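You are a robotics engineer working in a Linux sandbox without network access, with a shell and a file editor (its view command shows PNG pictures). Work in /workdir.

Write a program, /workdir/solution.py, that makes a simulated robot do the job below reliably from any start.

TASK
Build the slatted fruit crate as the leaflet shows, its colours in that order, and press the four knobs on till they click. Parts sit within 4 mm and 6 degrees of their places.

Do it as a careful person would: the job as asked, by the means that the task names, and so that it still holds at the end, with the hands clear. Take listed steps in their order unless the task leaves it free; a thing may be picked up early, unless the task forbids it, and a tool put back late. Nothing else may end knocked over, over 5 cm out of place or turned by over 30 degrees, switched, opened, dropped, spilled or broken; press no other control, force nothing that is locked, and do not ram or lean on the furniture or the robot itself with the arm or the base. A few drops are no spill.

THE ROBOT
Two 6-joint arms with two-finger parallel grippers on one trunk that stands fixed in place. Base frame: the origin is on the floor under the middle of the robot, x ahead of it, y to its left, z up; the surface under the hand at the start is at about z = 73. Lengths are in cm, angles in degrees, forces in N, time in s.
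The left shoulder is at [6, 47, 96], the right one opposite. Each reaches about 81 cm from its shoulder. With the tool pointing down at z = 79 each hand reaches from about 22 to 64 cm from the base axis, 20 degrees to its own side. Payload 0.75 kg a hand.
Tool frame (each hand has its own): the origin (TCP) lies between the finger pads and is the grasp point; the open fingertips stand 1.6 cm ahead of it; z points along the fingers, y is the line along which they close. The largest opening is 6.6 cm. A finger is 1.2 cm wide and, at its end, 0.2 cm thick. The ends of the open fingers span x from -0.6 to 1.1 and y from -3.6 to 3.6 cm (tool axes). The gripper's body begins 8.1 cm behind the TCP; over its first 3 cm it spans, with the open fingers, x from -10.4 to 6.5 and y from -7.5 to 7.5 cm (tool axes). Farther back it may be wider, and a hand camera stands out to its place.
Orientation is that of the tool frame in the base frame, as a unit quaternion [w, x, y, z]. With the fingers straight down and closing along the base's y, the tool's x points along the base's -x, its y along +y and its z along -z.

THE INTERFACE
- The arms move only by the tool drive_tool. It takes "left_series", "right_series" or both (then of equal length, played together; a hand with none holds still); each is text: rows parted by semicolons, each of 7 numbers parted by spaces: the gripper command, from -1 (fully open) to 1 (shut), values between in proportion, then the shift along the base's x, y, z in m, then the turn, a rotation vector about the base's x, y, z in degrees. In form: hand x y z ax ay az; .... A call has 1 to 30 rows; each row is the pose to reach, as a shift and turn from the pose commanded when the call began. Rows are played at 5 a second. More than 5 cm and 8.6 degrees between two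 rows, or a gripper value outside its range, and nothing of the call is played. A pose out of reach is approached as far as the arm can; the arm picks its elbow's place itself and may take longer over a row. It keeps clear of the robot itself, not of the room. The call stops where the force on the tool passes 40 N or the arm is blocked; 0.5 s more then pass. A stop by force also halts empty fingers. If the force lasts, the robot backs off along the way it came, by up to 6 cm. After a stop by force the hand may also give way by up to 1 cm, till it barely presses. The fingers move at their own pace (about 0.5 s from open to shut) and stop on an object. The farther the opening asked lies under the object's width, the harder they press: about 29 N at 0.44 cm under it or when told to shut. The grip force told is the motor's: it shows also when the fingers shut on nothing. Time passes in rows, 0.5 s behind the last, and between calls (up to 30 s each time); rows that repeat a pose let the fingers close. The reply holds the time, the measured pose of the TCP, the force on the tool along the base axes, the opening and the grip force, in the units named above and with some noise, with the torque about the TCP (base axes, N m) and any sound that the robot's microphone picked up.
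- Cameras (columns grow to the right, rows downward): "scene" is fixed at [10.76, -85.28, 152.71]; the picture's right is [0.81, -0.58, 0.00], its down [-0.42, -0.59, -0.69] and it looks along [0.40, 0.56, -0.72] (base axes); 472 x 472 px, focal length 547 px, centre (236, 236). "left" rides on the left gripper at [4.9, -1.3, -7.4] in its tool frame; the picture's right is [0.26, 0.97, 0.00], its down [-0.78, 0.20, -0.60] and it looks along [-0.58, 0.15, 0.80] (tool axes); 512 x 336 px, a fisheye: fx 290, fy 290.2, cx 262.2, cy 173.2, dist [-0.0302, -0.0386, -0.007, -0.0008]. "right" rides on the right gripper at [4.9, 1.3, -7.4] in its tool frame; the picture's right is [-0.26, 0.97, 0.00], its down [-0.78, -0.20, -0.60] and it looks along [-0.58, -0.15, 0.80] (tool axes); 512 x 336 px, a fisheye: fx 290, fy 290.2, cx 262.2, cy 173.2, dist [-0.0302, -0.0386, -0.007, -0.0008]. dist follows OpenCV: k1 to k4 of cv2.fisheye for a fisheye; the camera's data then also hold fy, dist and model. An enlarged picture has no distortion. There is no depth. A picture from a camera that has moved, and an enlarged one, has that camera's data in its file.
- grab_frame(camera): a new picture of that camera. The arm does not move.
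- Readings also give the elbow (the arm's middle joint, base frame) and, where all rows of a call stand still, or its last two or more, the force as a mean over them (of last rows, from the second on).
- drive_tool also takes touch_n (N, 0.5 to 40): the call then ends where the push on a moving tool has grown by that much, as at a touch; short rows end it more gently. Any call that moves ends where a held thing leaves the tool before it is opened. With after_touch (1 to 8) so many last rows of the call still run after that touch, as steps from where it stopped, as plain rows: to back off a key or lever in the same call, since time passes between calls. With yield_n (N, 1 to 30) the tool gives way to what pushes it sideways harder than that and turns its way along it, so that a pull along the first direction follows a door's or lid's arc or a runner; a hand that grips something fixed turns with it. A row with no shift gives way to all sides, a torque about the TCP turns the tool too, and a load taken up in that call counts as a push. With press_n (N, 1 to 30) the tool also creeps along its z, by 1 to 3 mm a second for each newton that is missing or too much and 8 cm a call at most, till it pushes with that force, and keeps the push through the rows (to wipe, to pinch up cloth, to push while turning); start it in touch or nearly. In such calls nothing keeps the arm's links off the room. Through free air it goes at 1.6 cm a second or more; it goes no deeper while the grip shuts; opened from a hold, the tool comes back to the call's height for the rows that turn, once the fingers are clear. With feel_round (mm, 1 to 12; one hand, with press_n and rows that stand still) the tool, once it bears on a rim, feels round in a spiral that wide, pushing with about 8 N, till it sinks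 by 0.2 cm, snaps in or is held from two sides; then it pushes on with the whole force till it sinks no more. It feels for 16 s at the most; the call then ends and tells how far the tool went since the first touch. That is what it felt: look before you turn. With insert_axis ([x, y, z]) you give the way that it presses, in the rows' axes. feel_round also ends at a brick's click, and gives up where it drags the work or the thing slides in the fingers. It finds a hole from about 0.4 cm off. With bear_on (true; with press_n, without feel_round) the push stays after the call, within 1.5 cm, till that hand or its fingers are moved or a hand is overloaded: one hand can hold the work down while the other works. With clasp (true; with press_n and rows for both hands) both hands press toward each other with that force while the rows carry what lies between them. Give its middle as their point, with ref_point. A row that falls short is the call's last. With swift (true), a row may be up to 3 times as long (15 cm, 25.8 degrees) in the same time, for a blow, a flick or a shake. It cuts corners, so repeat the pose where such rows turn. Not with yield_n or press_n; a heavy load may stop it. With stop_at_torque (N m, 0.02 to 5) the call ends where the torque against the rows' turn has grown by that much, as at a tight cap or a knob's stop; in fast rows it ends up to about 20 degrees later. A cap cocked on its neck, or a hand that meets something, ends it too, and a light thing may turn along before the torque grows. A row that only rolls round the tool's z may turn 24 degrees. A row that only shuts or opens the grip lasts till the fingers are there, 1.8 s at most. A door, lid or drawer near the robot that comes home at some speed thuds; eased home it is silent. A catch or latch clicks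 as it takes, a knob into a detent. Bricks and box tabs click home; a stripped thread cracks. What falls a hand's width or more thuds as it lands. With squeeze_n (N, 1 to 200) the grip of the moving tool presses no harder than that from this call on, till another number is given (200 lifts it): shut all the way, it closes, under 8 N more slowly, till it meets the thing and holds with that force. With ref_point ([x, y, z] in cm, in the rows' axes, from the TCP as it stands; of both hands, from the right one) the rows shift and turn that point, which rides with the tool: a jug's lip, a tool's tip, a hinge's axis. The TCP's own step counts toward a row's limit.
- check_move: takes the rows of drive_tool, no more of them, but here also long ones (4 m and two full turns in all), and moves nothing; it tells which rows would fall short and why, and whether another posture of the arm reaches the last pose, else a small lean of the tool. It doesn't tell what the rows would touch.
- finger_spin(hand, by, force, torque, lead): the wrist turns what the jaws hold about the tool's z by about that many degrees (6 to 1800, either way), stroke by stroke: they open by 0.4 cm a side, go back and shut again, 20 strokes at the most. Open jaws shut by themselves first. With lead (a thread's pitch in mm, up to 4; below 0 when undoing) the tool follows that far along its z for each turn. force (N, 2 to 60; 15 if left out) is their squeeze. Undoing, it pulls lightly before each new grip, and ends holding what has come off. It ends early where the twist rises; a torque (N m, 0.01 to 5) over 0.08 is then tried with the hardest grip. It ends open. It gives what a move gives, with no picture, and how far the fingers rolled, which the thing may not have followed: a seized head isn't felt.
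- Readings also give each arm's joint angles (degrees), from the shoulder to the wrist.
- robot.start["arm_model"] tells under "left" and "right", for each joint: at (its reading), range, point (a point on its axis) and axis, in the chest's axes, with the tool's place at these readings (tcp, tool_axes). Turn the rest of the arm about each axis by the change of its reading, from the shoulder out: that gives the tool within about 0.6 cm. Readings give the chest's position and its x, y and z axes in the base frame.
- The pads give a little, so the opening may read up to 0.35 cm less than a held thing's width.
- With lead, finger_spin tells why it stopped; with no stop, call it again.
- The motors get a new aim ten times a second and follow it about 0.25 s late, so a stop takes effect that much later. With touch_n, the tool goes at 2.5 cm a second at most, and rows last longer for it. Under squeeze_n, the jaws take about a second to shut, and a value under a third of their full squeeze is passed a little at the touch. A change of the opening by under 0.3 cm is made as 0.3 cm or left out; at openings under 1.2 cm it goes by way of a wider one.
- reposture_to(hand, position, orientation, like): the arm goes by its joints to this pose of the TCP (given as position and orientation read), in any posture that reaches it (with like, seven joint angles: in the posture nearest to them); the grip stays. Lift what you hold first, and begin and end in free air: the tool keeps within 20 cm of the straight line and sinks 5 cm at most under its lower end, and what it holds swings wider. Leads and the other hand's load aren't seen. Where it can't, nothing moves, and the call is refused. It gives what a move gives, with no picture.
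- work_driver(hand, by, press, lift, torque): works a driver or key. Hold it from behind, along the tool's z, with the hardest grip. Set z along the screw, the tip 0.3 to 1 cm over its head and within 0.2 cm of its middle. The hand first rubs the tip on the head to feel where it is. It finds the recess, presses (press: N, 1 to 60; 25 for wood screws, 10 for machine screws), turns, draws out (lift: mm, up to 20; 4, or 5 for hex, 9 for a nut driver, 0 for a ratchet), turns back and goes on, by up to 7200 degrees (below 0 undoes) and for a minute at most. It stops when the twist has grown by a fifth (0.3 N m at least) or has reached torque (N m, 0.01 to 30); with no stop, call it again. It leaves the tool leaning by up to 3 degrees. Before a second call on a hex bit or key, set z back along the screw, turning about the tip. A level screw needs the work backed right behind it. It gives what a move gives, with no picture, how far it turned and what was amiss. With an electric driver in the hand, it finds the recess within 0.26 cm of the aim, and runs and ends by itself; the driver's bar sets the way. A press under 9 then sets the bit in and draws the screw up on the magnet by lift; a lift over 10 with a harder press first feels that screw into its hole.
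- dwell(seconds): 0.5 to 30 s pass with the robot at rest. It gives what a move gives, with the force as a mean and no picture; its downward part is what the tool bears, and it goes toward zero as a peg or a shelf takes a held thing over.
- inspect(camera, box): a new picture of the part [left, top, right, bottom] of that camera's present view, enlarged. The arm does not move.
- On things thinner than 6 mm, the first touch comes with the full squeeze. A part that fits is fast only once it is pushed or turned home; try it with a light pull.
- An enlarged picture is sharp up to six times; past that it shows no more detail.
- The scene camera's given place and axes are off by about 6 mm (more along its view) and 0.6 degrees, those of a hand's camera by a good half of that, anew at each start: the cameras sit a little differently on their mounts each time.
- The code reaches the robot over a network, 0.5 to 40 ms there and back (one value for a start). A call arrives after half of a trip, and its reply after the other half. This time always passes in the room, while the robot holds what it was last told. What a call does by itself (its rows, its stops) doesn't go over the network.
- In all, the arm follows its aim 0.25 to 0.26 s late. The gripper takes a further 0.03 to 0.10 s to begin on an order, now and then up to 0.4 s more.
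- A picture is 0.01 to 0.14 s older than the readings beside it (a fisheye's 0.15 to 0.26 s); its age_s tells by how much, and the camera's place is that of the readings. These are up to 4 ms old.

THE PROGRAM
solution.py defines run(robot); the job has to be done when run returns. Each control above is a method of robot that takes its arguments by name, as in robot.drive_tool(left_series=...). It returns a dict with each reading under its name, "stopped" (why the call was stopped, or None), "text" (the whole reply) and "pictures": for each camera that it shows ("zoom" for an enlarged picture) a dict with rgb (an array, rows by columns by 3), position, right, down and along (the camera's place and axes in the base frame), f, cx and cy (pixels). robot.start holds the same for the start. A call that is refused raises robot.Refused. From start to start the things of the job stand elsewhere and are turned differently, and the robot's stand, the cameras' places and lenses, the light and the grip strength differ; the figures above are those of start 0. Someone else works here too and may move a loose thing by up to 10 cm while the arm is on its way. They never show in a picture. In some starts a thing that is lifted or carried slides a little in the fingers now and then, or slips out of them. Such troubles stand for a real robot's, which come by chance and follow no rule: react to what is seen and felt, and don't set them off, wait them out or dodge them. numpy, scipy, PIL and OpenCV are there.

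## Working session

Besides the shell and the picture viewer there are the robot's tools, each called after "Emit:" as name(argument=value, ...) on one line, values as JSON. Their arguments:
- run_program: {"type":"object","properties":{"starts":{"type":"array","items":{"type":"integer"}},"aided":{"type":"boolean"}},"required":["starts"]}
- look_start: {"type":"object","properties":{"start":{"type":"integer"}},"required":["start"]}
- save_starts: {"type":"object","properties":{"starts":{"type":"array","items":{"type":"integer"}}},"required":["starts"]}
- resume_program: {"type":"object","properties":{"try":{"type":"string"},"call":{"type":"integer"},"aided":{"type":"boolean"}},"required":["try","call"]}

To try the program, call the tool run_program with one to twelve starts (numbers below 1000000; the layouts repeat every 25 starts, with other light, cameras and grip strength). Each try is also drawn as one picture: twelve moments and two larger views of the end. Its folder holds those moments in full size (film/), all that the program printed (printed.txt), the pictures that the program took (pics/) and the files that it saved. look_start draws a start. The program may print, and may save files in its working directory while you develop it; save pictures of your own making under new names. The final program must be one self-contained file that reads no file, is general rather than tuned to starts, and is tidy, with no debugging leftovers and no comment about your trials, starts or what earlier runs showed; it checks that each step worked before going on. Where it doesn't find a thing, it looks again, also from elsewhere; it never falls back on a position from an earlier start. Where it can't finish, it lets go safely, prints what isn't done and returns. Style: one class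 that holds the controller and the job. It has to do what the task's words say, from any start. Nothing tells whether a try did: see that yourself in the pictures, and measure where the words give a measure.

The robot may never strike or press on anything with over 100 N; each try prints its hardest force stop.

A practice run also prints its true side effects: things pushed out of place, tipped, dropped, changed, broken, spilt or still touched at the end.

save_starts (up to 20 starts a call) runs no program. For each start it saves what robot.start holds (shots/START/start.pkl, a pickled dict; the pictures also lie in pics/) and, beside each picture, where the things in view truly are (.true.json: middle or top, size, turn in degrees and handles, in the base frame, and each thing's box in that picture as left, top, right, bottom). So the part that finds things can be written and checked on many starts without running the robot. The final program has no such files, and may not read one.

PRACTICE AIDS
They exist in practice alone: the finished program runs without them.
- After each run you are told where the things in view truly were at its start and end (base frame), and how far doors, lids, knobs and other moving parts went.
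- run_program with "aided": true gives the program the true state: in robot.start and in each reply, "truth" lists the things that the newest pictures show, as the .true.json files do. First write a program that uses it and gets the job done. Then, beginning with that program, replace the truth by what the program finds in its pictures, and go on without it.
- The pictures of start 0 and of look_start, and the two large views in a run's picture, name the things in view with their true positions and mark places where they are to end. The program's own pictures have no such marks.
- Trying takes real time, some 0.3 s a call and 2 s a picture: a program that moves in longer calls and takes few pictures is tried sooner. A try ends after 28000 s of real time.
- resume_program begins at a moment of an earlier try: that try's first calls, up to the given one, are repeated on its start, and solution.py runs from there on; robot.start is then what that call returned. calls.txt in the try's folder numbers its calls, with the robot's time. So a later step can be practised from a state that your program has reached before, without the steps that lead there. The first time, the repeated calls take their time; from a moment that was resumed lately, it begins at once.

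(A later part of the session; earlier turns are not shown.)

Emit:
run_program(starts=[48,53,54,37,40,36,46,45,44,30,26,39])

```text
start 48: the program ran to its end; ended at 1337 s after 1275 calls; force stops 0; side effects: none; picture: runs/023_start48/film.png
truly, at the start (base frame, cm): crate floor middle [52.0, -18.9, 80.5], turned -89.0 degrees; short slat middle [37.7, -35.8, 74.6], turned 62.0 degrees; short slat middle [36.7, -18.8, 74.6], turned 86.0 degrees; long blue slat middle [60.9, 7.5, 74.6], turned -89.0 degrees; long blue slat middle [44.2, 7.2, 74.6], turned -89.0 degrees; short slat middle [39.1, -47.1, 74.6], turned 1.0 degrees; short slat middle [39.2, -52.7, 74.6], turned 1.0 degrees; long yellow slat middle [50.2, 16.7, 74.6], turned -94.0 degrees; long yellow slat middle [40.5, 4.3, 74.6], turned 93.0 degrees; short slat middle [56.8, -35.6, 74.6], turned 1.0 degrees; short slat middle [57.0, -41.2, 74.6], turned 1.0 degrees; long pink slat middle [55.4, 7.4, 74.6], turned -89.0 degrees; long pink slat middle [27.6, 11.1, 74.2], turned -92.0 degrees; handle slat middle [57.1, -46.8, 76.3], turned 1.0 degrees; handle slat middle [56.4, -59.7, 76.1], turned -133.0 degrees; crate knob middle [27.7, -17.7, 74.1], turned 97.0 degrees
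truly, at the end (base frame, cm): crate floor middle [38.1, -21.7, 80.5], turned -87.0 degrees; short slat middle [37.6, -11.8, 79.5], turned 3.0 degrees; short slat middle [37.6, -11.9, 76.7], turned 3.0 degrees; long blue slat middle [31.3, -22.1, 78.1], turned 93.0 degrees; long blue slat middle [44.8, -21.3, 78.1], turned 93.0 degrees; short slat middle [37.6, -11.9, 82.3], turned -177.0 degrees; short slat middle [38.6, -31.5, 82.3], turned 3.0 degrees; long yellow slat middle [31.3, -22.1, 80.9], turned -87.0 degrees; long yellow slat middle [44.8, -21.3, 80.9], turned 93.0 degrees; short slat middle [38.5, -31.5, 79.5], turned 3.0 degrees; short slat middle [38.6, -31.5, 76.7], turned 3.0 degrees; long pink slat middle [44.8, -21.3, 83.7], turned -87.0 degrees; long pink slat middle [31.3, -22.0, 83.7], turned -87.0 degrees; handle slat middle [37.5, -11.9, 86.8], turned 3.0 degrees; handle slat middle [38.5, -31.5, 86.8], turned -177.0 degrees; crate knob middle [44.4, -11.5, 87.0], turned 142.0 degrees
built 18 [1275 t1337] real 2060

start 53: the program ran to its end; ended at 1323 s after 1268 calls; force stops 0; side effects: none; picture: runs/023_start53/film.png
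truly, at the start (base frame, cm): crate floor middle [50.7, -15.8, 80.5], turned -91.0 degrees; short slat middle [36.6, -25.1, 74.6], turned -84.0 degrees; short slat middle [37.9, -36.2, 74.6], turned 178.0 degrees; long blue slat middle [63.8, 21.0, 74.6], turned -76.0 degrees; long blue slat middle [43.9, 10.6, 74.6], turned -91.0 degrees; short slat middle [35.5, -51.8, 74.6], turned -94.0 degrees; short slat middle [48.0, -55.4, 74.4], turned -175.0 degrees; long yellow slat middle [49.5, 10.5, 74.6], turned -91.0 degrees; long yellow slat middle [32.7, 10.8, 74.6], turned -91.0 degrees; short slat middle [55.3, -35.7, 74.6], turned -152.0 degrees; short slat middle [65.4, -11.2, 74.1], turned -90.0 degrees; long pink slat middle [55.1, 10.3, 74.6], turned -91.0 degrees; long pink slat middle [38.3, 10.7, 74.6], turned -91.0 degrees; handle slat middle [58.5, -44.8, 76.3], turned -4.0 degrees; handle slat middle [54.4, -49.5, 76.3], turned -1.0 degrees; crate knob middle [32.3, -8.8, 75.0], turned 135.0 degrees
truly, at the end (base frame, cm): crate floor middle [40.8, -21.4, 80.5], turned -93.0 degrees; short slat middle [41.2, -11.7, 79.5], turned -3.0 degrees; short slat middle [41.3, -11.7, 76.7], turned 177.0 degrees; long blue slat middle [34.1, -21.2, 78.1], turned -93.0 degrees; long blue slat middle [47.5, -21.7, 78.1], turned -93.0 degrees; short slat middle [40.3, -31.2, 79.5], turned 177.0 degrees; short slat middle [41.3, -11.7, 82.3], turned 177.0 degrees; long yellow slat middle [34.1, -21.0, 80.9], turned -93.0 degrees; long yellow slat middle [47.5, -21.8, 80.9], turned -93.0 degrees; short slat middle [40.3, -31.2, 76.7], turned 177.0 degrees; short slat middle [40.3, -31.3, 82.3], turned 177.0 degrees; long pink slat middle [34.1, -21.2, 83.7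], turned -93.0 degrees; long pink slat middle [47.6, -21.8, 83.7], turned -93.0 degrees; handle slat middle [40.4, -31.2, 86.8], turned -3.0 degrees; handle slat middle [41.3, -11.7, 86.8], turned -3.0 degrees; crate knob middle [48.0, -11.9, 87.0], turned -162.0 degrees
built 18 [1268 t1323] real 2143

start 54: the program ran to its end; ended at 1964 s after 1791 calls; force stops 0; side effects: none; picture: runs/023_start54/film.png
truly, at the start (base frame, cm): crate floor middle [56.6, -10.9, 80.5], turned -98.0 degrees; short slat middle [44.1, -25.5, 74.6], turned 0.0 degrees; short slat middle [44.1, -31.1, 74.6], turned 0.0 degrees; long blue slat middle [69.4, 22.6, 74.6], turned 119.0 degrees; long blue slat middle [50.5, 17.4, 74.6], turned -90.0 degrees; short slat middle [44.1, -36.7, 74.6], turned 0.0 degrees; short slat middle [44.4, -48.2, 74.5], turned 18.0 degrees; long yellow slat middle [56.1, 17.4, 74.6], turned -90.0 degrees; long yellow slat middle [37.2, 17.6, 74.6], turned -101.0 degrees; short slat middle [62.1, -25.6, 74.6], turned 0.0 degrees; short slat middle [70.4, -14.3, 74.6], turned -95.0 degrees; long pink slat middle [61.7, 17.4, 74.6], turned -90.0 degrees; long pink slat middle [44.9, 17.5, 74.6], turned -90.0 degrees; handle slat middle [62.1, -36.8, 76.3], turned 0.0 degrees; handle slat middle [62.0, -42.4, 76.3], turned 0.0 degrees; crate knob middle [40.8, -13.4, 75.0], turned 169.0 degrees
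truly, at the end (base frame, cm): crate floor middle [46.6, -29.0, 80.5], turned -91.0 degrees; short slat middle [46.4, -38.8, 76.7], turned -1.0 degrees; short slat middle [46.4, -38.8, 79.5], turned -1.0 degrees; long blue slat middle [53.4, -29.2, 78.1], turned 89.0 degrees; long blue slat middle [39.8, -29.0, 78.1], turned -91.0 degrees; short slat middle [46.7, -19.3, 76.7], turned -1.0 degrees; short slat middle [46.7, -19.3, 79.5], turned 179.0 degrees; long yellow slat middle [39.8, -28.9, 80.9], turned -91.0 degrees; long yellow slat middle [53.4, -29.1, 80.9], turned -91.0 degrees; short slat middle [46.8, -19.2, 82.3], turned -1.0 degrees; short slat middle [46.5, -38.8, 82.3], turned 180.0 degrees; long pink slat middle [39.8, -29.0, 83.7], turned -91.0 degrees; long pink slat middle [53.4, -29.1, 83.7], turned -91.0 degrees; handle slat middle [46.5, -38.8, 86.8], turned -1.0 degrees; handle slat middle [46.7, -19.2, 86.8], turned -1.0 degrees; crate knob middle [39.6, -38.7, 87.0], turned 155.0 degrees
built 18 [1791 t1964] real 2689

start 37: the program ran to its end; ended at 1656 s after 1495 calls; force stops 0; side effects: none; picture: runs/023_start37/film.png
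truly, at the start (base frame, cm): crate floor middle [51.0, -24.6, 80.5], turned -9.0 degrees; short slat middle [37.6, -38.4, 74.6], turned -2.0 degrees; short slat middle [37.4, -44.0, 74.6], turned -2.0 degrees; long blue slat middle [65.5, 6.9, 74.6], turned -97.0 degrees; long blue slat middle [30.0, -6.5, 74.6], turned -93.0 degrees; short slat middle [37.3, -49.6, 74.6], turned -2.0 degrees; short slat middle [34.8, -57.2, 74.6], turned -156.0 degrees; long yellow slat middle [50.8, 4.2, 74.6], turned -92.0 degrees; long yellow slat middle [34.1, 4.7, 74.6], turned -92.0 degrees; short slat middle [59.7, -37.7, 74.6], turned -4.0 degrees; short slat middle [55.4, -44.6, 74.6], turned -2.0 degrees; long pink slat middle [58.8, 8.1, 74.6], turned 97.0 degrees; long pink slat middle [39.7, 4.5, 74.6], turned -92.0 degrees; handle slat middle [55.3, -50.2, 76.3], turned -2.0 degrees; handle slat middle [63.5, -57.6, 76.3], turned -173.0 degrees; crate knob middle [27.4, -27.5, 74.1], turned 130.0 degrees
truly, at the end (base frame, cm): crate floor middle [43.6, -25.5, 80.5], turned 1.0 degrees; short slat middle [53.5, -25.5, 76.7], turned -89.0 degrees; short slat middle [33.8, -25.6, 79.5], turned -89.0 degrees; long blue slat middle [43.5, -18.8, 78.1], turned -179.0 degrees; long blue slat middle [43.7, -32.3, 78.1], turned -179.0 degrees; short slat middle [53.4, -25.4, 82.3], turned 91.0 degrees; short slat middle [33.9, -25.6, 76.7], turned -90.0 degrees; long yellow slat middle [43.7, -32.3, 80.9], turned -179.0 degrees; long yellow slat middle [43.6, -18.7, 80.9], turned -180.0 degrees; short slat middle [33.8, -25.6, 82.3], turned -89.0 degrees; short slat middle [53.4, -25.4, 79.5], turned 91.0 degrees; long pink slat middle [43.7, -32.3, 83.7], turned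 1.0 degrees; long pink slat middle [43.6, -18.7, 83.7], turned -179.0 degrees; handle slat middle [53.4, -25.4, 86.8], turned 91.0 degrees; handle slat middle [33.8, -25.7, 86.8], turned -89.0 degrees; crate knob middle [33.8, -18.8, 87.0], turned 110.0 degrees
built 18 [1495 t1656] real 2516

start 40: the program ran to its end; ended at 1682 s after 1522 calls; force stops 0; side effects: none; picture: runs/023_start40/film.png
truly, at the start (base frame, cm): crate floor middle [56.5, -7.2, 80.5], turned -90.0 degrees; short slat middle [42.9, -23.9, 74.6], turned 0.0 degrees; short slat middle [42.9, -29.5, 74.6], turned 0.0 degrees; long blue slat middle [68.8, 12.1, 74.6], turned 83.0 degrees; long blue slat middle [49.4, 19.0, 74.6], turned -90.0 degrees; short slat middle [42.8, -35.1, 74.6], turned 0.0 degrees; short slat middle [42.8, -40.7, 74.6], turned 0.0 degrees; long yellow slat middle [55.0, 19.0, 74.6], turned -90.0 degrees; long yellow slat middle [31.6, 12.6, 73.7], turned 87.0 degrees; short slat middle [60.9, -24.0, 74.6], turned 0.0 degrees; short slat middle [60.9, -29.6, 74.6], turned 0.0 degrees; long pink slat middle [62.3, 27.3, 74.6], turned 91.0 degrees; long pink slat middle [43.8, 19.1, 74.6], turned -90.0 degrees; handle slat middle [45.1, -50.4, 75.4], turned -173.0 degrees; handle slat middle [67.7, -38.4, 76.3], turned 157.0 degrees; crate knob middle [32.2, -20.1, 74.1], turned 79.0 degrees
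truly, at the end (base frame, cm): crate floor middle [43.7, -26.0, 80.5], turned -91.0 degrees; short slat middle [43.5, -35.7, 82.3], turned -1.0 degrees; short slat middle [44.0, -16.1, 82.3], turned -1.0 degrees; long blue slat middle [50.4, -26.1, 78.1], turned 89.0 degrees; long blue slat middle [37.0, -25.8, 78.1], turned -91.0 degrees; short slat middle [43.4, -35.8, 76.7], turned -1.0 degrees; short slat middle [43.9, -16.1, 79.5], turned -1.0 degrees; long yellow slat middle [37.0, -25.8, 80.9], turned -91.0 degrees; long yellow slat middle [50.5, -26.1, 80.9], turned 89.0 degrees; short slat middle [43.9, -16.1, 76.7], turned 179.0 degrees; short slat middle [43.5, -35.8, 79.5], turned -1.0 degrees; long pink slat middle [37.0, -25.8, 83.7], turned -91.0 degrees; long pink slat middle [50.4, -26.2, 83.7], turned -91.0 degrees; handle slat middle [43.9, -16.1, 86.8], turned 179.0 degrees; handle slat middle [43.4, -35.7, 86.8], turned 179.0 degrees; crate knob middle [50.7, -16.3, 87.0], turned 70.0 degrees
built 18 [1522 t1682] real 2504

start 36: the program ran to its end; ended at 1489 s after 1375 calls; force stops 0; side effects: none; picture: runs/023_start36/film.png
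truly, at the start (base frame, cm): crate floor middle [51.6, -14.5, 80.5], turned -91.0 degrees; short slat middle [37.9, -31.2, 74.6], turned -1.0 degrees; short slat middle [37.9, -36.8, 74.6], turned -1.0 degrees; long blue slat middle [63.8, 5.4, 74.6], turned -89.0 degrees; long blue slat middle [44.6, 11.8, 74.6], turned -91.0 degrees; short slat middle [37.8, -42.4, 74.6], turned -1.0 degrees; short slat middle [35.3, -50.1, 74.6], turned -22.0 degrees; long yellow slat middle [50.2, 11.7, 74.6], turned -91.0 degrees; long yellow slat middle [33.3, 16.1, 74.6], turned -97.0 degrees; short slat middle [55.9, -31.4, 74.6], turned -1.0 degrees; short slat middle [55.9, -37.0, 74.6], turned -1.0 degrees; long pink slat middle [55.8, 11.6, 74.6], turned -91.0 degrees; long pink slat middle [39.0, 11.8, 74.6], turned -91.0 degrees; handle slat middle [69.9, -54.9, 74.0], turned -122.0 degrees; handle slat middle [48.6, -55.3, 76.1], turned -93.0 degrees; crate knob middle [34.2, -19.6, 75.0], turned 176.0 degrees
truly, at the end (base frame, cm): crate floor middle [37.3, -21.7, 80.5], turned -91.0 degrees; short slat middle [37.1, -31.5, 79.5], turned -1.0 degrees; short slat middle [37.2, -31.4, 76.7], turned 179.0 degrees; long blue slat middle [30.5, -21.5, 78.1], turned -91.0 degrees; long blue slat middle [44.0, -21.8, 78.1], turned -91.0 degrees; short slat middle [37.4, -12.0, 82.3], turned 179.0 degrees; short slat middle [37.1, -31.5, 82.3], turned -1.0 degrees; long yellow slat middle [30.6, -21.5, 80.9], turned -91.0 degrees; long yellow slat middle [44.0, -21.9, 80.9], turned -91.0 degrees; short slat middle [37.6, -12.0, 79.5], turned -1.0 degrees; short slat middle [37.5, -11.9, 76.7], turned -1.0 degrees; long pink slat middle [30.5, -21.5, 83.7], turned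 -91.0 degrees; long pink slat middle [44.0, -21.8, 83.7], turned -91.0 degrees; handle slat middle [37.5, -11.9, 86.8], turned 179.0 degrees; handle slat middle [37.1, -31.5, 86.8], turned 179.0 degrees; crate knob middle [44.3, -12.0, 87.0], turned -158.0 degrees
built 18 [1375 t1489] real 2209

start 46: the program ran to its end; ended at 1670 s after 1534 calls; force stops 0; side effects: none; picture: runs/023_start46/film.png
truly, at the start (base frame, cm): crate floor middle [46.8, -13.9, 80.5], turned -93.0 degrees; short slat middle [32.5, -30.0, 74.6], turned -3.0 degrees; short slat middle [32.2, -35.6, 74.6], turned -3.0 degrees; long blue slat middle [57.6, 11.9, 74.6], turned -93.0 degrees; long blue slat middle [42.8, 15.2, 74.6], turned -93.0 degrees; short slat middle [32.0, -41.2, 74.6], turned -3.0 degrees; short slat middle [33.1, -51.9, 74.6], turned 54.0 degrees; long yellow slat middle [46.4, 12.4, 74.6], turned -93.0 degrees; long yellow slat middle [29.6, 13.2, 74.6], turned -93.0 degrees; short slat middle [50.5, -30.9, 74.6], turned -3.0 degrees; short slat middle [50.2, -36.4, 74.6], turned -3.0 degrees; long pink slat middle [52.0, 12.1, 74.6], turned -93.0 degrees; long pink slat middle [35.8, 7.3, 74.6], turned 81.0 degrees; handle slat middle [53.3, -41.3, 76.3], turned 178.0 degrees; handle slat middle [53.6, -53.6, 76.3], turned -133.0 degrees; crate knob middle [28.2, -3.5, 75.0], turned 43.0 degrees
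truly, at the end (base frame, cm): crate floor middle [37.7, -20.4, 80.5], turned -92.0 degrees; short slat middle [37.3, -30.2, 76.7], turned -2.0 degrees; short slat middle [37.3, -30.2, 79.5], turned -2.0 degrees; long blue slat middle [31.0, -20.1, 78.1], turned -92.0 degrees; long blue slat middle [44.5, -20.6, 78.1], turned -92.0 degrees; short slat middle [37.3, -30.2, 82.3], turned 178.0 degrees; short slat middle [38.1, -10.6, 79.5], turned 178.0 degrees; long yellow slat middle [30.9, -20.1, 80.9], turned -92.0 degrees; long yellow slat middle [44.5, -20.7, 80.9], turned -92.0 degrees; short slat middle [38.1, -10.7, 82.3], turned 178.0 degrees; short slat middle [38.1, -10.6, 76.7], turned -2.0 degrees; long pink slat middle [31.0, -20.1, 83.7], turned -92.0 degrees; long pink slat middle [44.5, -20.6, 83.7], turned 88.0 degrees; handle slat middle [37.4, -30.2, 86.8], turned 178.0 degrees; handle slat middle [38.1, -10.6, 86.8], turned 178.0 degrees; crate knob middle [31.3, -10.4, 87.0], turned 41.0 degrees
built 18 [1534 t1670] real 2419

start 45: the program ran to its end; ended at 1360 s after 1322 calls; force stops 0; side effects: none; picture: runs/023_start45/film.png
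truly, at the start (base frame, cm): crate floor middle [57.2, -17.3, 80.5], turned -91.0 degrees; short slat middle [40.1, -31.8, 74.6], turned 156.0 degrees; short slat middle [43.3, -39.4, 74.6], turned -1.0 degrees; long blue slat middle [68.8, 16.7, 74.6], turned -85.0 degrees; long blue slat middle [50.4, 9.0, 74.6], turned -91.0 degrees; short slat middle [41.4, -44.3, 74.6], turned -3.0 degrees; short slat middle [49.1, -57.7, 74.3], turned 15.0 degrees; long yellow slat middle [56.0, 8.9, 74.6], turned -91.0 degrees; long yellow slat middle [32.0, 8.1, 73.7], turned -92.0 degrees; short slat middle [61.4, -34.2, 74.6], turned -1.0 degrees; short slat middle [61.3, -39.8, 74.6], turned -1.0 degrees; long pink slat middle [61.6, 8.9, 74.6], turned -91.0 degrees; long pink slat middle [44.6, -0.3, 74.6], turned 97.0 degrees; handle slat middle [61.2, -45.4, 76.3], turned -1.0 degrees; handle slat middle [64.0, -50.2, 76.3], turned 175.0 degrees; crate knob middle [38.3, 11.7, 75.0], turned -79.0 degrees
truly, at the end (base frame, cm): crate floor middle [42.8, -25.4, 80.5], turned -90.0 degrees; short slat middle [42.9, -15.6, 82.3], turned 0.0 degrees; short slat middle [42.8, -15.6, 79.5], turned 0.0 degrees; long blue slat middle [49.6, -25.5, 78.1], turned 90.0 degrees; long blue slat middle [36.0, -25.3, 78.1], turned 90.0 degrees; short slat middle [42.7, -35.2, 76.7], turned 0.0 degrees; short slat middle [42.7, -35.2, 82.3], turned 0.0 degrees; long yellow slat middle [36.0, -25.5, 80.9], turned -90.0 degrees; long yellow slat middle [49.6, -25.5, 80.9], turned -90.0 degrees; short slat middle [42.7, -35.2, 79.5], turned 0.0 degrees; short slat middle [42.8, -15.7, 76.7], turned 180.0 degrees; long pink slat middle [35.9, -25.4, 83.7], turned -90.0 degrees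; long pink slat middle [49.5, -25.5, 83.7], turned 90.0 degrees; handle slat middle [42.7, -35.2, 86.8], turned 0.0 degrees; handle slat middle [42.8, -15.7, 86.8], turned 0.0 degrees; crate knob middle [49.5, -35.3, 87.0], turned 6.0 degrees
Not sure: 1 of the knobs were pressed hard but not heard to click.
built 18 [1322 t1360] real 2366

start 44: the program ran to its end; ended at 1314 s after 1227 calls; force stops 0; side effects: none; picture: runs/023_start44/film.png
truly, at the start (base frame, cm): crate floor middle [47.5, -10.7, 80.5], turned -89.0 degrees; short slat middle [34.3, -27.8, 74.6], turned 1.0 degrees; short slat middle [34.4, -33.4, 74.6], turned 1.0 degrees; long blue slat middle [58.0, 14.8, 74.6], turned 108.0 degrees; long blue slat middle [39.7, 15.3, 74.6], turned -89.0 degrees; short slat middle [35.7, -15.6, 74.6], turned -92.0 degrees; short slat middle [32.9, -50.1, 74.6], turned -86.0 degrees; long yellow slat middle [45.3, 15.4, 74.6], turned -89.0 degrees; long yellow slat middle [28.5, 15.1, 74.6], turned -89.0 degrees; short slat middle [52.3, -27.5, 74.6], turned 1.0 degrees; short slat middle [52.4, -33.1, 74.6], turned 1.0 degrees; long pink slat middle [50.9, 15.5, 74.6], turned -89.0 degrees; long pink slat middle [34.1, 15.2, 74.6], turned -89.0 degrees; handle slat middle [43.1, -48.3, 76.3], turned -85.0 degrees; handle slat middle [54.0, -48.5, 76.3], turned 135.0 degrees; crate knob middle [25.7, 0.6, 75.0], turned 63.0 degrees
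truly, at the end (base frame, cm): crate floor middle [45.9, -23.6, 80.5], turned -89.0 degrees; short slat middle [45.8, -13.8, 82.3], turned 1.0 degrees; short slat middle [46.1, -33.4, 76.7], turned -179.0 degrees; long blue slat middle [52.6, -23.4, 78.1], turned 91.0 degrees; long blue slat middle [39.2, -23.6, 78.1], turned 91.0 degrees; short slat middle [45.7, -13.8, 76.7], turned -179.0 degrees; short slat middle [46.1, -33.3, 82.3], turned -179.0 degrees; long yellow slat middle [52.6, -23.5, 80.9], turned -89.0 degrees; long yellow slat middle [39.1, -23.6, 80.9], turned -89.0 degrees; short slat middle [45.8, -13.7, 79.5], turned 1.0 degrees; short slat middle [46.1, -33.3, 79.5], turned 1.0 degrees; long pink slat middle [52.6, -23.4, 83.7], turned -89.0 degrees; long pink slat middle [39.1, -23.7, 83.7], turned 91.0 degrees; handle slat middle [45.8, -13.7, 86.8], turned -179.0 degrees; handle slat middle [46.0, -33.4, 86.8], turned 1.0 degrees; crate knob middle [39.2, -33.4, 87.0], turned 24.0 degrees
built 18 [1227 t1314] real 2076

start 30: the program ran to its end; ended at 2716 s after 2265 calls; force stops 0; side effects: none; picture: runs/023_start30/film.png
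truly, at the start (base frame, cm): crate floor middle [62.8, -11.9, 80.5], turned 87.0 degrees; short slat middle [47.1, -19.2, 74.6], turned -107.0 degrees; short slat middle [42.5, -32.6, 74.6], turned 0.0 degrees; long blue slat middle [65.5, 16.0, 74.6], turned -90.0 degrees; long blue slat middle [48.7, 16.0, 74.6], turned -90.0 degrees; short slat middle [42.5, -38.2, 74.6], turned 0.0 degrees; short slat middle [42.5, -43.8, 74.6], turned 0.0 degrees; long yellow slat middle [54.3, 16.0, 74.6], turned -90.0 degrees; long yellow slat middle [37.5, 16.0, 74.6], turned -90.0 degrees; short slat middle [60.5, -27.0, 74.6], turned 0.0 degrees; short slat middle [63.3, -34.4, 74.6], turned -159.0 degrees; long pink slat middle [59.9, 16.0, 74.6], turned -90.0 degrees; long pink slat middle [43.1, 16.0, 74.6], turned -90.0 degrees; handle slat middle [41.0, -55.5, 74.0], turned -10.0 degrees; handle slat middle [61.1, -51.1, 76.0], turned 20.0 degrees; crate knob middle [31.8, 22.2, 74.1], turned -90.0 degrees
truly, at the end (base frame, cm): crate floor middle [43.1, -26.8, 80.5], turned 88.0 degrees; short slat middle [43.6, -16.9, 76.7], turned -2.0 degrees; short slat middle [42.7, -36.5, 82.3], turned 177.0 degrees; long blue slat middle [49.9, -27.0, 78.1], turned 88.0 degrees; long blue slat middle [36.3, -26.5, 78.1], turned 88.0 degrees; short slat middle [43.5, -17.1, 82.3], turned -2.0 degrees; short slat middle [43.5, -17.0, 79.5], turned 177.0 degrees; long yellow slat middle [49.8, -27.0, 80.9], turned -92.0 degrees; long yellow slat middle [36.3, -26.5, 80.9], turned -92.0 degrees; short slat middle [42.6, -36.5, 79.5], turned -2.0 degrees; short slat middle [42.7, -36.6, 76.7], turned 178.0 degrees; long pink slat middle [36.2, -26.4, 83.7], turned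 -92.0 degrees; long pink slat middle [49.8, -27.0, 83.7], turned -92.0 degrees; handle slat middle [42.6, -36.5, 86.8], turned 178.0 degrees; handle slat middle [43.5, -16.9, 86.8], turned -3.0 degrees; crate knob middle [49.4, -36.9, 87.0], turned 77.0 degrees
built 18 [2265 t2716] real 3224

start 26: the program ran to its end; ended at 1641 s after 1480 calls; force stops 0; side effects: none; picture: runs/023_start26/film.png
truly, at the start (base frame, cm): crate floor middle [51.2, -16.7, 80.5], turned -90.0 degrees; short slat middle [37.8, -33.6, 74.6], turned 0.0 degrees; short slat middle [37.9, -39.2, 74.6], turned 0.0 degrees; long blue slat middle [60.5, 15.1, 74.6], turned 66.0 degrees; long blue slat middle [43.8, 9.5, 74.6], turned -90.0 degrees; short slat middle [37.9, -44.8, 74.6], turned 0.0 degrees; short slat middle [37.3, -52.5, 74.6], turned -162.0 degrees; long yellow slat middle [49.4, 9.5, 74.6], turned -90.0 degrees; long yellow slat middle [30.4, 5.6, 74.6], turned 104.0 degrees; short slat middle [55.8, -33.5, 74.6], turned 0.0 degrees; short slat middle [55.9, -39.1, 74.6], turned 0.0 degrees; long pink slat middle [64.6, -17.5, 74.6], turned 99.0 degrees; long pink slat middle [38.2, 9.4, 74.6], turned -90.0 degrees; handle slat middle [55.9, -44.7, 76.3], turned 0.0 degrees; handle slat middle [60.2, -53.5, 76.3], turned 10.0 degrees; crate knob middle [40.1, -19.2, 75.0], turned -144.0 degrees
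truly, at the end (base frame, cm): crate floor middle [38.0, -19.6, 80.5], turned -90.0 degrees; short slat middle [38.0, -9.8, 79.5], turned -180.0 degrees; short slat middle [37.9, -29.4, 79.5], turned 0.0 degrees; long blue slat middle [31.3, -19.6, 78.1], turned 90.0 degrees; long blue slat middle [44.7, -19.5, 78.1], turned 90.0 degrees; short slat middle [38.0, -29.4, 82.3], turned 0.0 degrees; short slat middle [38.1, -9.8, 82.3], turned 179.0 degrees; long yellow slat middle [31.3, -19.6, 80.9], turned -90.0 degrees; long yellow slat middle [44.8, -19.6, 80.9], turned 90.0 degrees; short slat middle [37.9, -29.3, 76.7], turned 0.0 degrees; short slat middle [38.1, -9.8, 76.7], turned 180.0 degrees; long pink slat middle [31.3, -19.6, 83.7], turned 90.0 degrees; long pink slat middle [44.8, -19.7, 83.7], turned -90.0 degrees; handle slat middle [38.0, -29.3, 86.8], turned 0.0 degrees; handle slat middle [38.1, -9.8, 86.8], turned -180.0 degrees; crate knob middle [44.8, -9.8, 87.0], turned -67.0 degrees
built 18 [1480 t1641] real 2361

start 39: the program ran to its end; ended at 1966 s after 1732 calls; force stops 1, the hardest at 40 N; side effects: none; picture: runs/023_start39/film.png
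truly, at the start (base frame, cm): crate floor middle [55.1, -6.2, 80.5], turned -90.0 degrees; short slat middle [43.2, -22.0, 74.6], turned 1.0 degrees; short slat middle [40.1, -28.2, 74.6], turned -176.0 degrees; long blue slat middle [66.9, 26.7, 74.6], turned 108.0 degrees; long blue slat middle [32.5, 8.7, 74.2], turned -87.0 degrees; short slat middle [43.4, -33.2, 74.6], turned 1.0 degrees; short slat middle [39.7, -46.0, 74.4], turned 137.0 degrees; long yellow slat middle [54.0, 24.3, 74.6], turned -96.0 degrees; long yellow slat middle [37.5, 20.9, 74.6], turned -89.0 degrees; short slat middle [67.5, -14.7, 74.6], turned -89.0 degrees; short slat middle [63.3, -43.6, 74.6], turned 4.0 degrees; long pink slat middle [59.9, 21.3, 74.6], turned -89.0 degrees; long pink slat middle [44.0, 20.6, 74.6], turned -101.0 degrees; handle slat middle [61.4, -32.9, 76.3], turned 1.0 degrees; handle slat middle [59.9, -27.5, 76.3], turned 169.0 degrees; crate knob middle [35.8, -6.9, 75.0], turned 19.0 degrees
truly, at the end (base frame, cm): crate floor middle [42.2, -26.9, 80.5], turned -91.0 degrees; short slat middle [42.3, -17.2, 79.5], turned -1.0 degrees; short slat middle [42.1, -36.8, 76.7], turned 179.0 degrees; long blue slat middle [35.5, -26.9, 78.1], turned -91.0 degrees; long blue slat middle [49.0, -27.0, 78.1], turned -91.0 degrees; short slat middle [42.2, -36.7, 82.3], turned -1.0 degrees; short slat middle [42.3, -17.1, 76.7], turned 179.0 degrees; long yellow slat middle [35.4, -26.8, 80.9], turned -90.0 degrees; long yellow slat middle [49.0, -27.0, 80.9], turned -91.0 degrees; short slat middle [42.4, -17.1, 82.3], turned 180.0 degrees; short slat middle [42.2, -36.8, 79.5], turned -1.0 degrees; long pink slat middle [35.4, -26.8, 83.7], turned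 -91.0 degrees; long pink slat middle [49.0, -27.0, 83.7], turned -91.0 degrees; handle slat middle [42.4, -17.2, 86.8], turned -1.0 degrees; handle slat middle [42.1, -36.7, 86.8], turned 179.0 degrees; crate knob middle [49.1, -17.2, 87.0], turned -131.0 degrees
built 18 [1732 t1966] real 2725
```

```bash
cd /workdir && rm -rf /tmp/src_023 && cp -r src /tmp/src_023; for s in 48 53 54 37 40 36 46 45 44 30 26 39; do echo "== $s snaps $(grep -c "'snap'" runs/023_start$s/log.txt) thuds $(grep -c thud runs/023_start$s/log.txt) engage-fail $(grep -c 'engaged False' runs/023_start$s/log.txt)"; grep SETBACK runs/023_start$s/log.txt | cut -c1-220; done
```

```text
== 48 snaps 4 thuds 0 engage-fail 0
== 53 snaps 4 thuds 0 engage-fail 2
== 54 snaps 4 thuds 0 engage-fail 1
[253] SETBACK the wood short part is not where it should be confirm<move<place_crate<work<build<main<run<<module><_run_code<_run_m
[841] SETBACK the right arm stopped in row 5 (right hand): the held thing left the tool; the commanded pose is now the measured one play<lead<travel<visit<thread<complete<work<build<main<run<<module><_r
[1193] SETBACK the wood crate part is not where it should be confirm<sight<engage<thread<complete<work<build<main<run<<module><_run
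== 37 snaps 4 thuds 0 engage-fail 0
[143] SETBACK the fingers missed the red knob part pick<move<place_crate<work<build<main<run<<module><_run_code<_run_modu
== 40 snaps 4 thuds 0 engage-fail 1
== 36 snaps 4 thuds 0 engage-fail 0
[187] SETBACK the red knob part is not where it should be confirm<pick<move<place_crate<work<build<main<run<<module><_run_code<_
== 46 snaps 4 thuds 0 engage-fail 0
[289] SETBACK the right arm stopped in row 6 (right hand): the held thing left the tool; the commanded pose is now the measured one play<lead<travel<visit<thread<complete<work<build<main<run<<module><_r
[520] SETBACK the blue long part is not where it should be confirm<pick<complete<work<build<main<run<<module><_run_code<_run_modu
[1000] SETBACK the right arm stopped in row 4 (right hand): the held thing left the tool; the commanded pose is now the measured one play<lead<travel<visit<thread<complete<work<build<main<run<<module><_r
== 45 snaps 4 thuds 0 engage-fail 0
== 44 snaps 4 thuds 0 engage-fail 1
== 30 snaps 4 thuds 0 engage-fail 1
[152] SETBACK the right arm stopped in row 4 (right hand): the held thing left the tool; the commanded pose is now the measured one play<lead<lift<pick<move<place_crate<work<build<main<run<<module><_run
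[701] SETBACK the right arm stopped in row 5 (right hand): the held thing left the tool; the commanded pose is now the measured one play<lead<travel<visit<thread<complete<work<build<main<run<<module><_r
[822] SETBACK the right arm stopped in row 6 (right hand): the held thing left the tool; the commanded pose is now the measured one play<lead<travel<visit<thread<complete<work<build<main<run<<module><_r
[1019] SETBACK the right arm stopped in row 5 (right hand): the held thing left the tool; the commanded pose is now the measured one play<lead<travel<visit<thread<complete<work<build<main<run<<module><_r
[1137] SETBACK the right arm stopped in row 4 (right hand): the held thing left the tool; the commanded pose is now the measured one play<lead<lift<pick<complete<work<build<main<run<<module><_run_code<_r
[1360] SETBACK the yellow long part is not where it should be confirm<pick<move<fetch<complete<work<build<main<run<<module><_run_cod
[1599] SETBACK the right arm stopped in row 1 (right hand): the held thing left the tool; the commanded pose is now the measured one play<lead<travel<visit<thread<complete<work<build<main<run<<module><_r
== 26 snaps 4 thuds 0 engage-fail 1
[860] SETBACK the fingers missed the pink long part pick<move<fetch<complete<work<build<main<run<<module><_run_code<_run_m
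[974] SETBACK the right arm stopped in row 1 (right hand): the held thing left the tool; the commanded pose is now the measured one play<grip<take_hold<pick<move<fetch<complete<work<build<main<run<<modu
== 39 snaps 4 thuds 0 engage-fail 2
[484] SETBACK the fingers missed the wood short part pick<move<make_room<work<build<main<run<<module><_run_code<_run_module
[621] SETBACK the fingers missed the blue long part pick<move<fetch<complete<work<build<main<run<<module><_run_code<_run_m
[1361] SETBACK the right arm stopped in row 1 (right hand): the force on the tool passed its limit at 40 N (the readings are from after the stop); the commanded pose is now the measured one play<grip<take_hold<pick<compl
```

```bash
cd /workdir && grep -v "^     lead" runs/023_start45/log.txt | tail -120 | cut -c1-200
```

```text
   seat [0.05 0.05]
[1101 t1157] press knob 0 29
   fit#180 knob loose q 0.95 n 28 d [-0.02  0.07  0.04  0.22 -0.6   0.  ]
   miss [ 0.07 -0.02  0.04  0.07 -0.02  0.04]
   seat [0.04 0.04]
   grip 0 0.0 22.5
   sink -> -0.09
   grip 3.6 3.6 0.1
   pressed -0.09 False
   fit#181 knob loose q 0.95 n 32 d [-0.03  0.06  0.05  0.16 -0.4  -0.  ]
   miss [ 0.06 -0.    0.05  0.06 -0.    0.05]
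   seat [0.05 0.05]
[1130 t1178] pick right knob red [ 44.48 -50.39  75.06] roll 84 z [-0.35 -0.36 -0.87] off 0.0 cost -1.6
   fit#182 knob loose q 0.95 n 38 d [ 0.05 -0.21  0.15  0.54  1.17  0.12]
   sink -> 0.04
   grip 0 2.17 5.9
   grip 0 2.12 27.0
   fit#183 knob held q 0.95 n 32 d [-0.04  0.19 -0.04  0.01  0.02 -0.  ]
[1146 t1197] put [ 48.78 -45.8   76.06] [ 0.4   0.7  -0.59]
   sink -> 0.07
   grip 3.5 3.51 0.0
   oriented with 3
[1165 t1218] study [ 48.9  -45.78  74.93] [0. 0. 1.] True
[1165 t1218] pick right knob red [ 48.9  -45.78  74.93] roll 0 z [ 0.  0. -1.] off 0.0 cost 0.0
   fit#184 knob loose q 0.94 n 32 d [ 0.06 -0.05  0.04  0.4  -0.04  0.08]
   sink -> -0.01
   grip 0 2.09 3.5
   grip 0 2.03 28.2
   fit#185 knob held q 0.94 n 22 d [-0.   -0.05  0.09  0.   -0.    0.  ]
[1181 t1232] thread [-9.8  6.8 13.2]
   fit#186 knob held q 0.92 n 20 d [-0.   -0.04  0.09  0.   -0.    0.  ]
   fit#187 crate loose q 0.73 n 421 d [ 0.05 -0.   -0.05 -0.14 -0.05  0.58]
   sink -> 2.23
   sink -> 1.35
   sink -> 0.92
   sink -> 0.60
   miss [0.09 0.03 1.72 0.09 0.03 1.72]
   sink -> 0.38
   miss [-0.04 -0.07  1.5  -0.04 -0.07  1.5 ]
   sink -> -0.93
   fit#188 knob held q 0.88 n 20 d [ 0.   -0.03  0.14  0.   -0.    0.  ]
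   fit#189 crate loose q 0.72 n 347 d [-0.   -0.02 -0.06 -0.09 -0.01 -0.02]
   miss [-0.01  0.01  0.26 -0.01  0.01  0.26]
   engaged True
   miss [-0.01  0.01  0.26 -0.01  0.01  0.26]
   grip 3.4 3.45 0.0
   fit#190 crate loose q 0.74 n 409 d [-0.03  0.01  0.07  0.08 -0.03 -0.04]
   fit#191 knob loose q 0.95 n 32 d [-0.02 -0.07  0.23  0.16 -0.29 -0.  ]
   miss [ 0.07 -0.02  0.23  0.07 -0.02  0.23]
   seat [0.23 0.23]
[1204 t1250] settle knob red 
   miss [ 0.07 -0.02  0.23  0.07 -0.02  0.23]
[1204 t1250] press knob 0 22
   fit#192 knob loose q 0.93 n 28 d [-0.01 -0.06  0.25  0.11 -0.35 -0.  ]
   miss [ 0.06 -0.01  0.25  0.06 -0.01  0.25]
   seat [0.25 0.25]
   grip 0 0.0 20.1
   !reply {'heard': 'snap'}
   sink -> 0.04
   grip 3.6 3.6 0.0
   pressed 0.04 True
   fit#193 knob loose q 0.95 n 28 d [ 0.02 -0.06  0.1   0.15 -0.21  0.  ]
   miss [0.06 0.02 0.1  0.06 0.02 0.1 ]
   seat [0.1 0.1]
[1222 t1263] pick right knob red [ 68.03 -16.48  74.83] roll 0 z [ 0.52  0.42 -0.74] off 0.0 cost -0.5
   fit#194 knob loose q 0.93 n 38 d [ 0.01 -0.12  0.2  -0.23  0.   -0.02]
   sink -> -0.30
   grip 0 2.23 5.8
   grip 0 2.17 27.4
   fit#195 knob held q 0.91 n 30 d [0.   0.11 0.03 0.   0.   0.  ]
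[1238 t1279] put [ 59.34 -35.58  75.97] [ 0.17  0.65 -0.74]
   sink -> 0.18
   grip 3.6 3.57 0.1
   oriented with 3
[1257 t1301] study [ 59.66 -34.95  74.99] [0. 0. 1.] True
[1257 t1301] pick right knob red [ 59.66 -34.95  74.99] roll 0 z [ 0.  0. -1.] off -0.0 cost 0.0
   fit#196 knob loose q 0.95 n 31 d [-0.1   0.03 -0.   -0.4   0.01 -0.05]
   sink -> -0.27
   grip 0 2.23 6.3
   grip 0 2.15 26.8
   fit#197 knob held q 0.88 n 25 d [ 0.01 -0.08  0.03 -0.    0.01  0.  ]
[1273 t1316] thread [ 9.8 -6.8 13.2]
   fit#198 knob held q 0.91 n 24 d [ 0.02 -0.08  0.02 -0.01 -0.   -0.  ]
   fit#199 crate loose q 0.81 n 447 d [-0.11  0.02  0.08  0.02  0.03  0.08]
   sink -> 2.21
   sink -> 1.65
   sink -> 1.34
   sink -> 0.47
   miss [-0.11  0.04  1.59 -0.11  0.04  1.59]
   sink -> 0.26
   miss [ 0.01 -0.18  1.38  0.01 -0.18  1.38]
   sink -> 0.28
   miss [-0.08  0.01  1.4  -0.08  0.01  1.4 ]
   sink -> -0.79
   fit#200 knob held q 0.91 n 23 d [ 0.01 -0.09  0.04 -0.01 -0.   -0.  ]
   fit#201 crate loose q 0.76 n 336 d [-0.09  0.11 -0.    0.06 -0.01 -0.01]
   miss [-0.03  0.02  0.14 -0.03  0.02  0.14]
   engaged True
   miss [-0.03  0.02  0.14 -0.03  0.02  0.14]
   grip 3.5 3.57 0.2
   fit#202 crate loose q 0.79 n 449 d [ 0.07 -0.04  0.   -0.06 -0.08  0.15]
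   fit#203 knob loose q 0.96 n 32 d [-0.02 -0.01  0.01 -0.08  0.13  0.  ]
   miss [ 0.01 -0.02  0.01  0.01 -0.02  0.01]
   seat [0.01 0.01]
[1296 t1337] settle knob red 
   miss [ 0.01 -0.02  0.01  0.01 -0.02  0.01]
[1296 t1337] press knob 0 22
   fit#204 knob loose q 0.95 n 28 d [-0.02  0.01 -0.   -0.07  0.25  0.  ]
   miss [-0.01 -0.02 -0.   -0.01 -0.02 -0.  ]
   seat [-0. -0.]
   grip 0 0.0 23.4
   !reply {'heard': 'snap'}
   sink -> -0.15
   grip 3.6 3.6 0.1
   pressed -0.15 True
   fit#205 knob loose q 0.96 n 32 d [ 0.02  0.01 -0.1  -0.08  0.07  0.  ]
   miss [-0.01  0.02 -0.1  -0.01  0.02 -0.1 ]
   seat [-0.1 -0.1]
[1319 t1354] recover
   grip 3.6 3.6 0.0
```

```bash
cd /workdir && grep -v "^     lead" runs/023_start45/log.txt | tail -225 | head -110 | cut -c1-200 | grep -v "fit#\|miss"; echo ======; grep -n "1361\] SETBACK" runs/023_start39/log.txt; n=$(grep -n "1361\] SETBACK" runs/023_start39/log.txt | cut -d: -f1); sed -n "$((n-22)),$((n+14))p" runs/023_start39/log.txt | cut -c1-200; sed -n '1356,1366p' runs/023_start39/calls.txt | cut -c1-330
```

```text
   engaged True
   sink -> 0.17
   grip 3.5 3.48 0.0
   seat [-0.25 -0.04]
[945 t1030] settle handle teal 
[945 t1030] pick right knob red [ 36.29 -54.77  74.94] roll 0 z [ 0.  0. -1.] off 0.0 cost 0.0
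   sink -> 0.02
   grip 0 2.2 5.7
   grip 0 2.15 27.2
[961 t1047] thread [ 9.8  6.8 13.2]
   sink -> 2.33
   sink -> 1.66
   sink -> 0.94
   sink -> 0.38
   sink -> 0.36
   sink -> -0.97
   engaged True
   grip 3.5 3.54 0.0
   seat [0.25 0.25]
[983 t1065] settle knob red 
[983 t1065] press knob 0 22
   seat [0.22 0.22]
   grip 0 0.0 19.9
   !reply {'heard': 'snap'}
   sink -> -0.15
   grip 3.6 3.6 0.1
   pressed -0.15 True
   seat [0.08 0.08]
[1005 t1081] pick right knob red [38.09 11.94 75.05] roll 0 z [ 0.22  0.45 -0.87] off 0.0 cost 1.4
   sink -> -0.11
   grip 0 2.23 5.6
   grip 0 2.15 27.0
[1021 t1096] thread [-9.8 -6.8 13.2]
   sink -> 2.66
   sink -> 1.46
   sink -> 0.89
   sink -> 0.61
   sink -> 0.34
   sink -> 0.26
   sink -> -1.08
   !reply {'heard': 'snap'}
   engaged True
   grip 3.5 3.57 0.1
   seat [0. 0.]
[1045 t1116] settle knob red 
[1045 t1116] press knob 0 22
   seat [0.02 0.02]
   grip 0 0.0 22.7
   sink -> -0.09
   grip 3.6 3.6 0.1
   pressed -0.09 False
   seat [0.04 0.04]
[1072 t1137] press knob 0 27
   seat [0.02 0.02]
   grip 0 0.0 23.2
   sink -> -0.10
   grip 3.6 3.6 0.1
   pressed -0.10 False
   seat [0.05 0.05]
[1101 t1157] press knob 0 29
   seat [0.04 0.04]
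======
1424:[1361] SETBACK the right arm stopped in row 1 (right hand): the force on the tool passed its limit at 40 N (the readings are from after the stop); the commanded pose is now the measured one play<grip<take_hold<pick<complete<work<build<main<run<<module><_run_co
     lead z 86.37 err [-0.02  0.01 -0.03] [ 0.4   0.16 -0.06] F [3.8 2.2 4.8]
   sink -> 0.12
   grip 3.5 3.48 0.1
     lead z 92.30 err [-0.23 -0.2  -0.6 ] [-0.53  0.75 -0.2 ] F [-1.7 -1.1 -6.7]
   fit#228 crate loose q 0.75 n 240 d [ 0.05  0.01 -0.05 -0.07  0.08  0.1 ]
   fit#229 handle loose q 0.79 n 72 d [ 0.03  0.04 -0.04  0.23  2.29  0.03]
   miss [ 0.04  0.04  0.23  0.03  0.05 -0.31]
   seat [ 0.23 -0.31]
[1349 t1573] settle handle teal 
   miss [ 0.04  0.04  0.23  0.03  0.05 -0.31]
[1349 t1573] pick right handle teal [ 39.96 -53.14  73.69] roll 0 z [ 0.  0. -1.] off 3.5 cost 0.4
     lead z 80.35 err [0.1  0.07 1.3 ] [-0.03 -1.19  0.21] F [ 3.3 -0.1  4.6]
   fit#230 handle loose q 0.82 n 85 d [ 0.01 -0.02 -0.1  -0.2  -0.02  0.11]
     lead z 77.95 err [-0.24 -0.04  0.19] [-0.25 -0.03 -0.26] F [ 3.  -1.   5.5]
     lead z 76.55 err [-0.31  0.11 -0.23] [0.22 0.42 0.03] F [-6.1  2.6  4.4]
     lead z 75.65 err [-0.09  0.02 -0.16] [0.06 0.24 0.15] F [-7.7  1.3  4.9]
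     lead z 75.15 err [ 0.09 -0.05  0.05] [-0.15 -0.04 -0.2 ] F [-8.6  0.5  5.2]
     lead z 74.85 err [ 0.08 -0.05 -0.04] [-0.17 -0.15 -0.19] F [-3.6 -0.5  4.4]
     lead z 74.75 err [ 0.09 -0.02  0.06] [ 0.02 -0.23  0.43] F [ 4.  -3.3  9.4]
   sink -> 0.06
   grip 0 3.56 3.2
   !reply {'stops so far': '1, the hardest at 40 N', 'stopped in row 1 (right hand)': 'the force on the tool passed its limit at 40 N (the readings are from after the stop); the commanded pose is now 
[1361] SETBACK the right arm stopped in row 1 (right hand): the force on the tool passed its limit at 40 N (the readings are from after the stop); the commanded pose is now the measured one play<grip<
[1361 t1590] recover
   !reply {'stops so far': '1, the hardest at 40 N'}
   grip 3.6 3.61 0.0
   !reply {'stops so far': '1, the hardest at 40 N'}
     lead z 79.77 err [-0.22  0.06 -0.26] [-0.01  0.45 -0.27] F [-2.7  1.5 -6.9]
   !reply {'stops so far': '1, the hardest at 40 N'}
     lead z 108.00 err [ 0.65 -0.5   0.35] [ 1.2   0.26 -0.33] F [-0.1 -1.  -7.5]
   !reply {'stops so far': '1, the hardest at 40 N'}
     lead z 102.00 err [ 0.03  0.22 -0.82] [ 1.2   0.43 -0.2 ] F [-7.2  9.6 -3.7]
   !reply {'stops so far': '1, the hardest at 40 N'}
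   !reply {'stops so far': '1, the hardest at 40 N'}
     lead z 98.00 err [ 0.02 -0.26  0.34] [-0.47  2.41  0.11] F [11.2 -5.9  3.3]
   !reply {'stops so far': '1, the hardest at 40 N'}
   !reply {'stops so far': '1, the hardest at 40 N'}
1356 1580.6 s drive_tool
1357 1581.3 s drive_tool
1358 1582.1 s drive_tool
1359 1583.2 s drive_tool
1360 1588.8 s drive_tool
1361 1589.7 s drive_tool
1362 1590.4 s drive_tool
1363 1591.3 s drive_tool
1364 1594.1 s drive_tool
1365 1596.3 s drive_tool
1366 1597.3 s dwell
```

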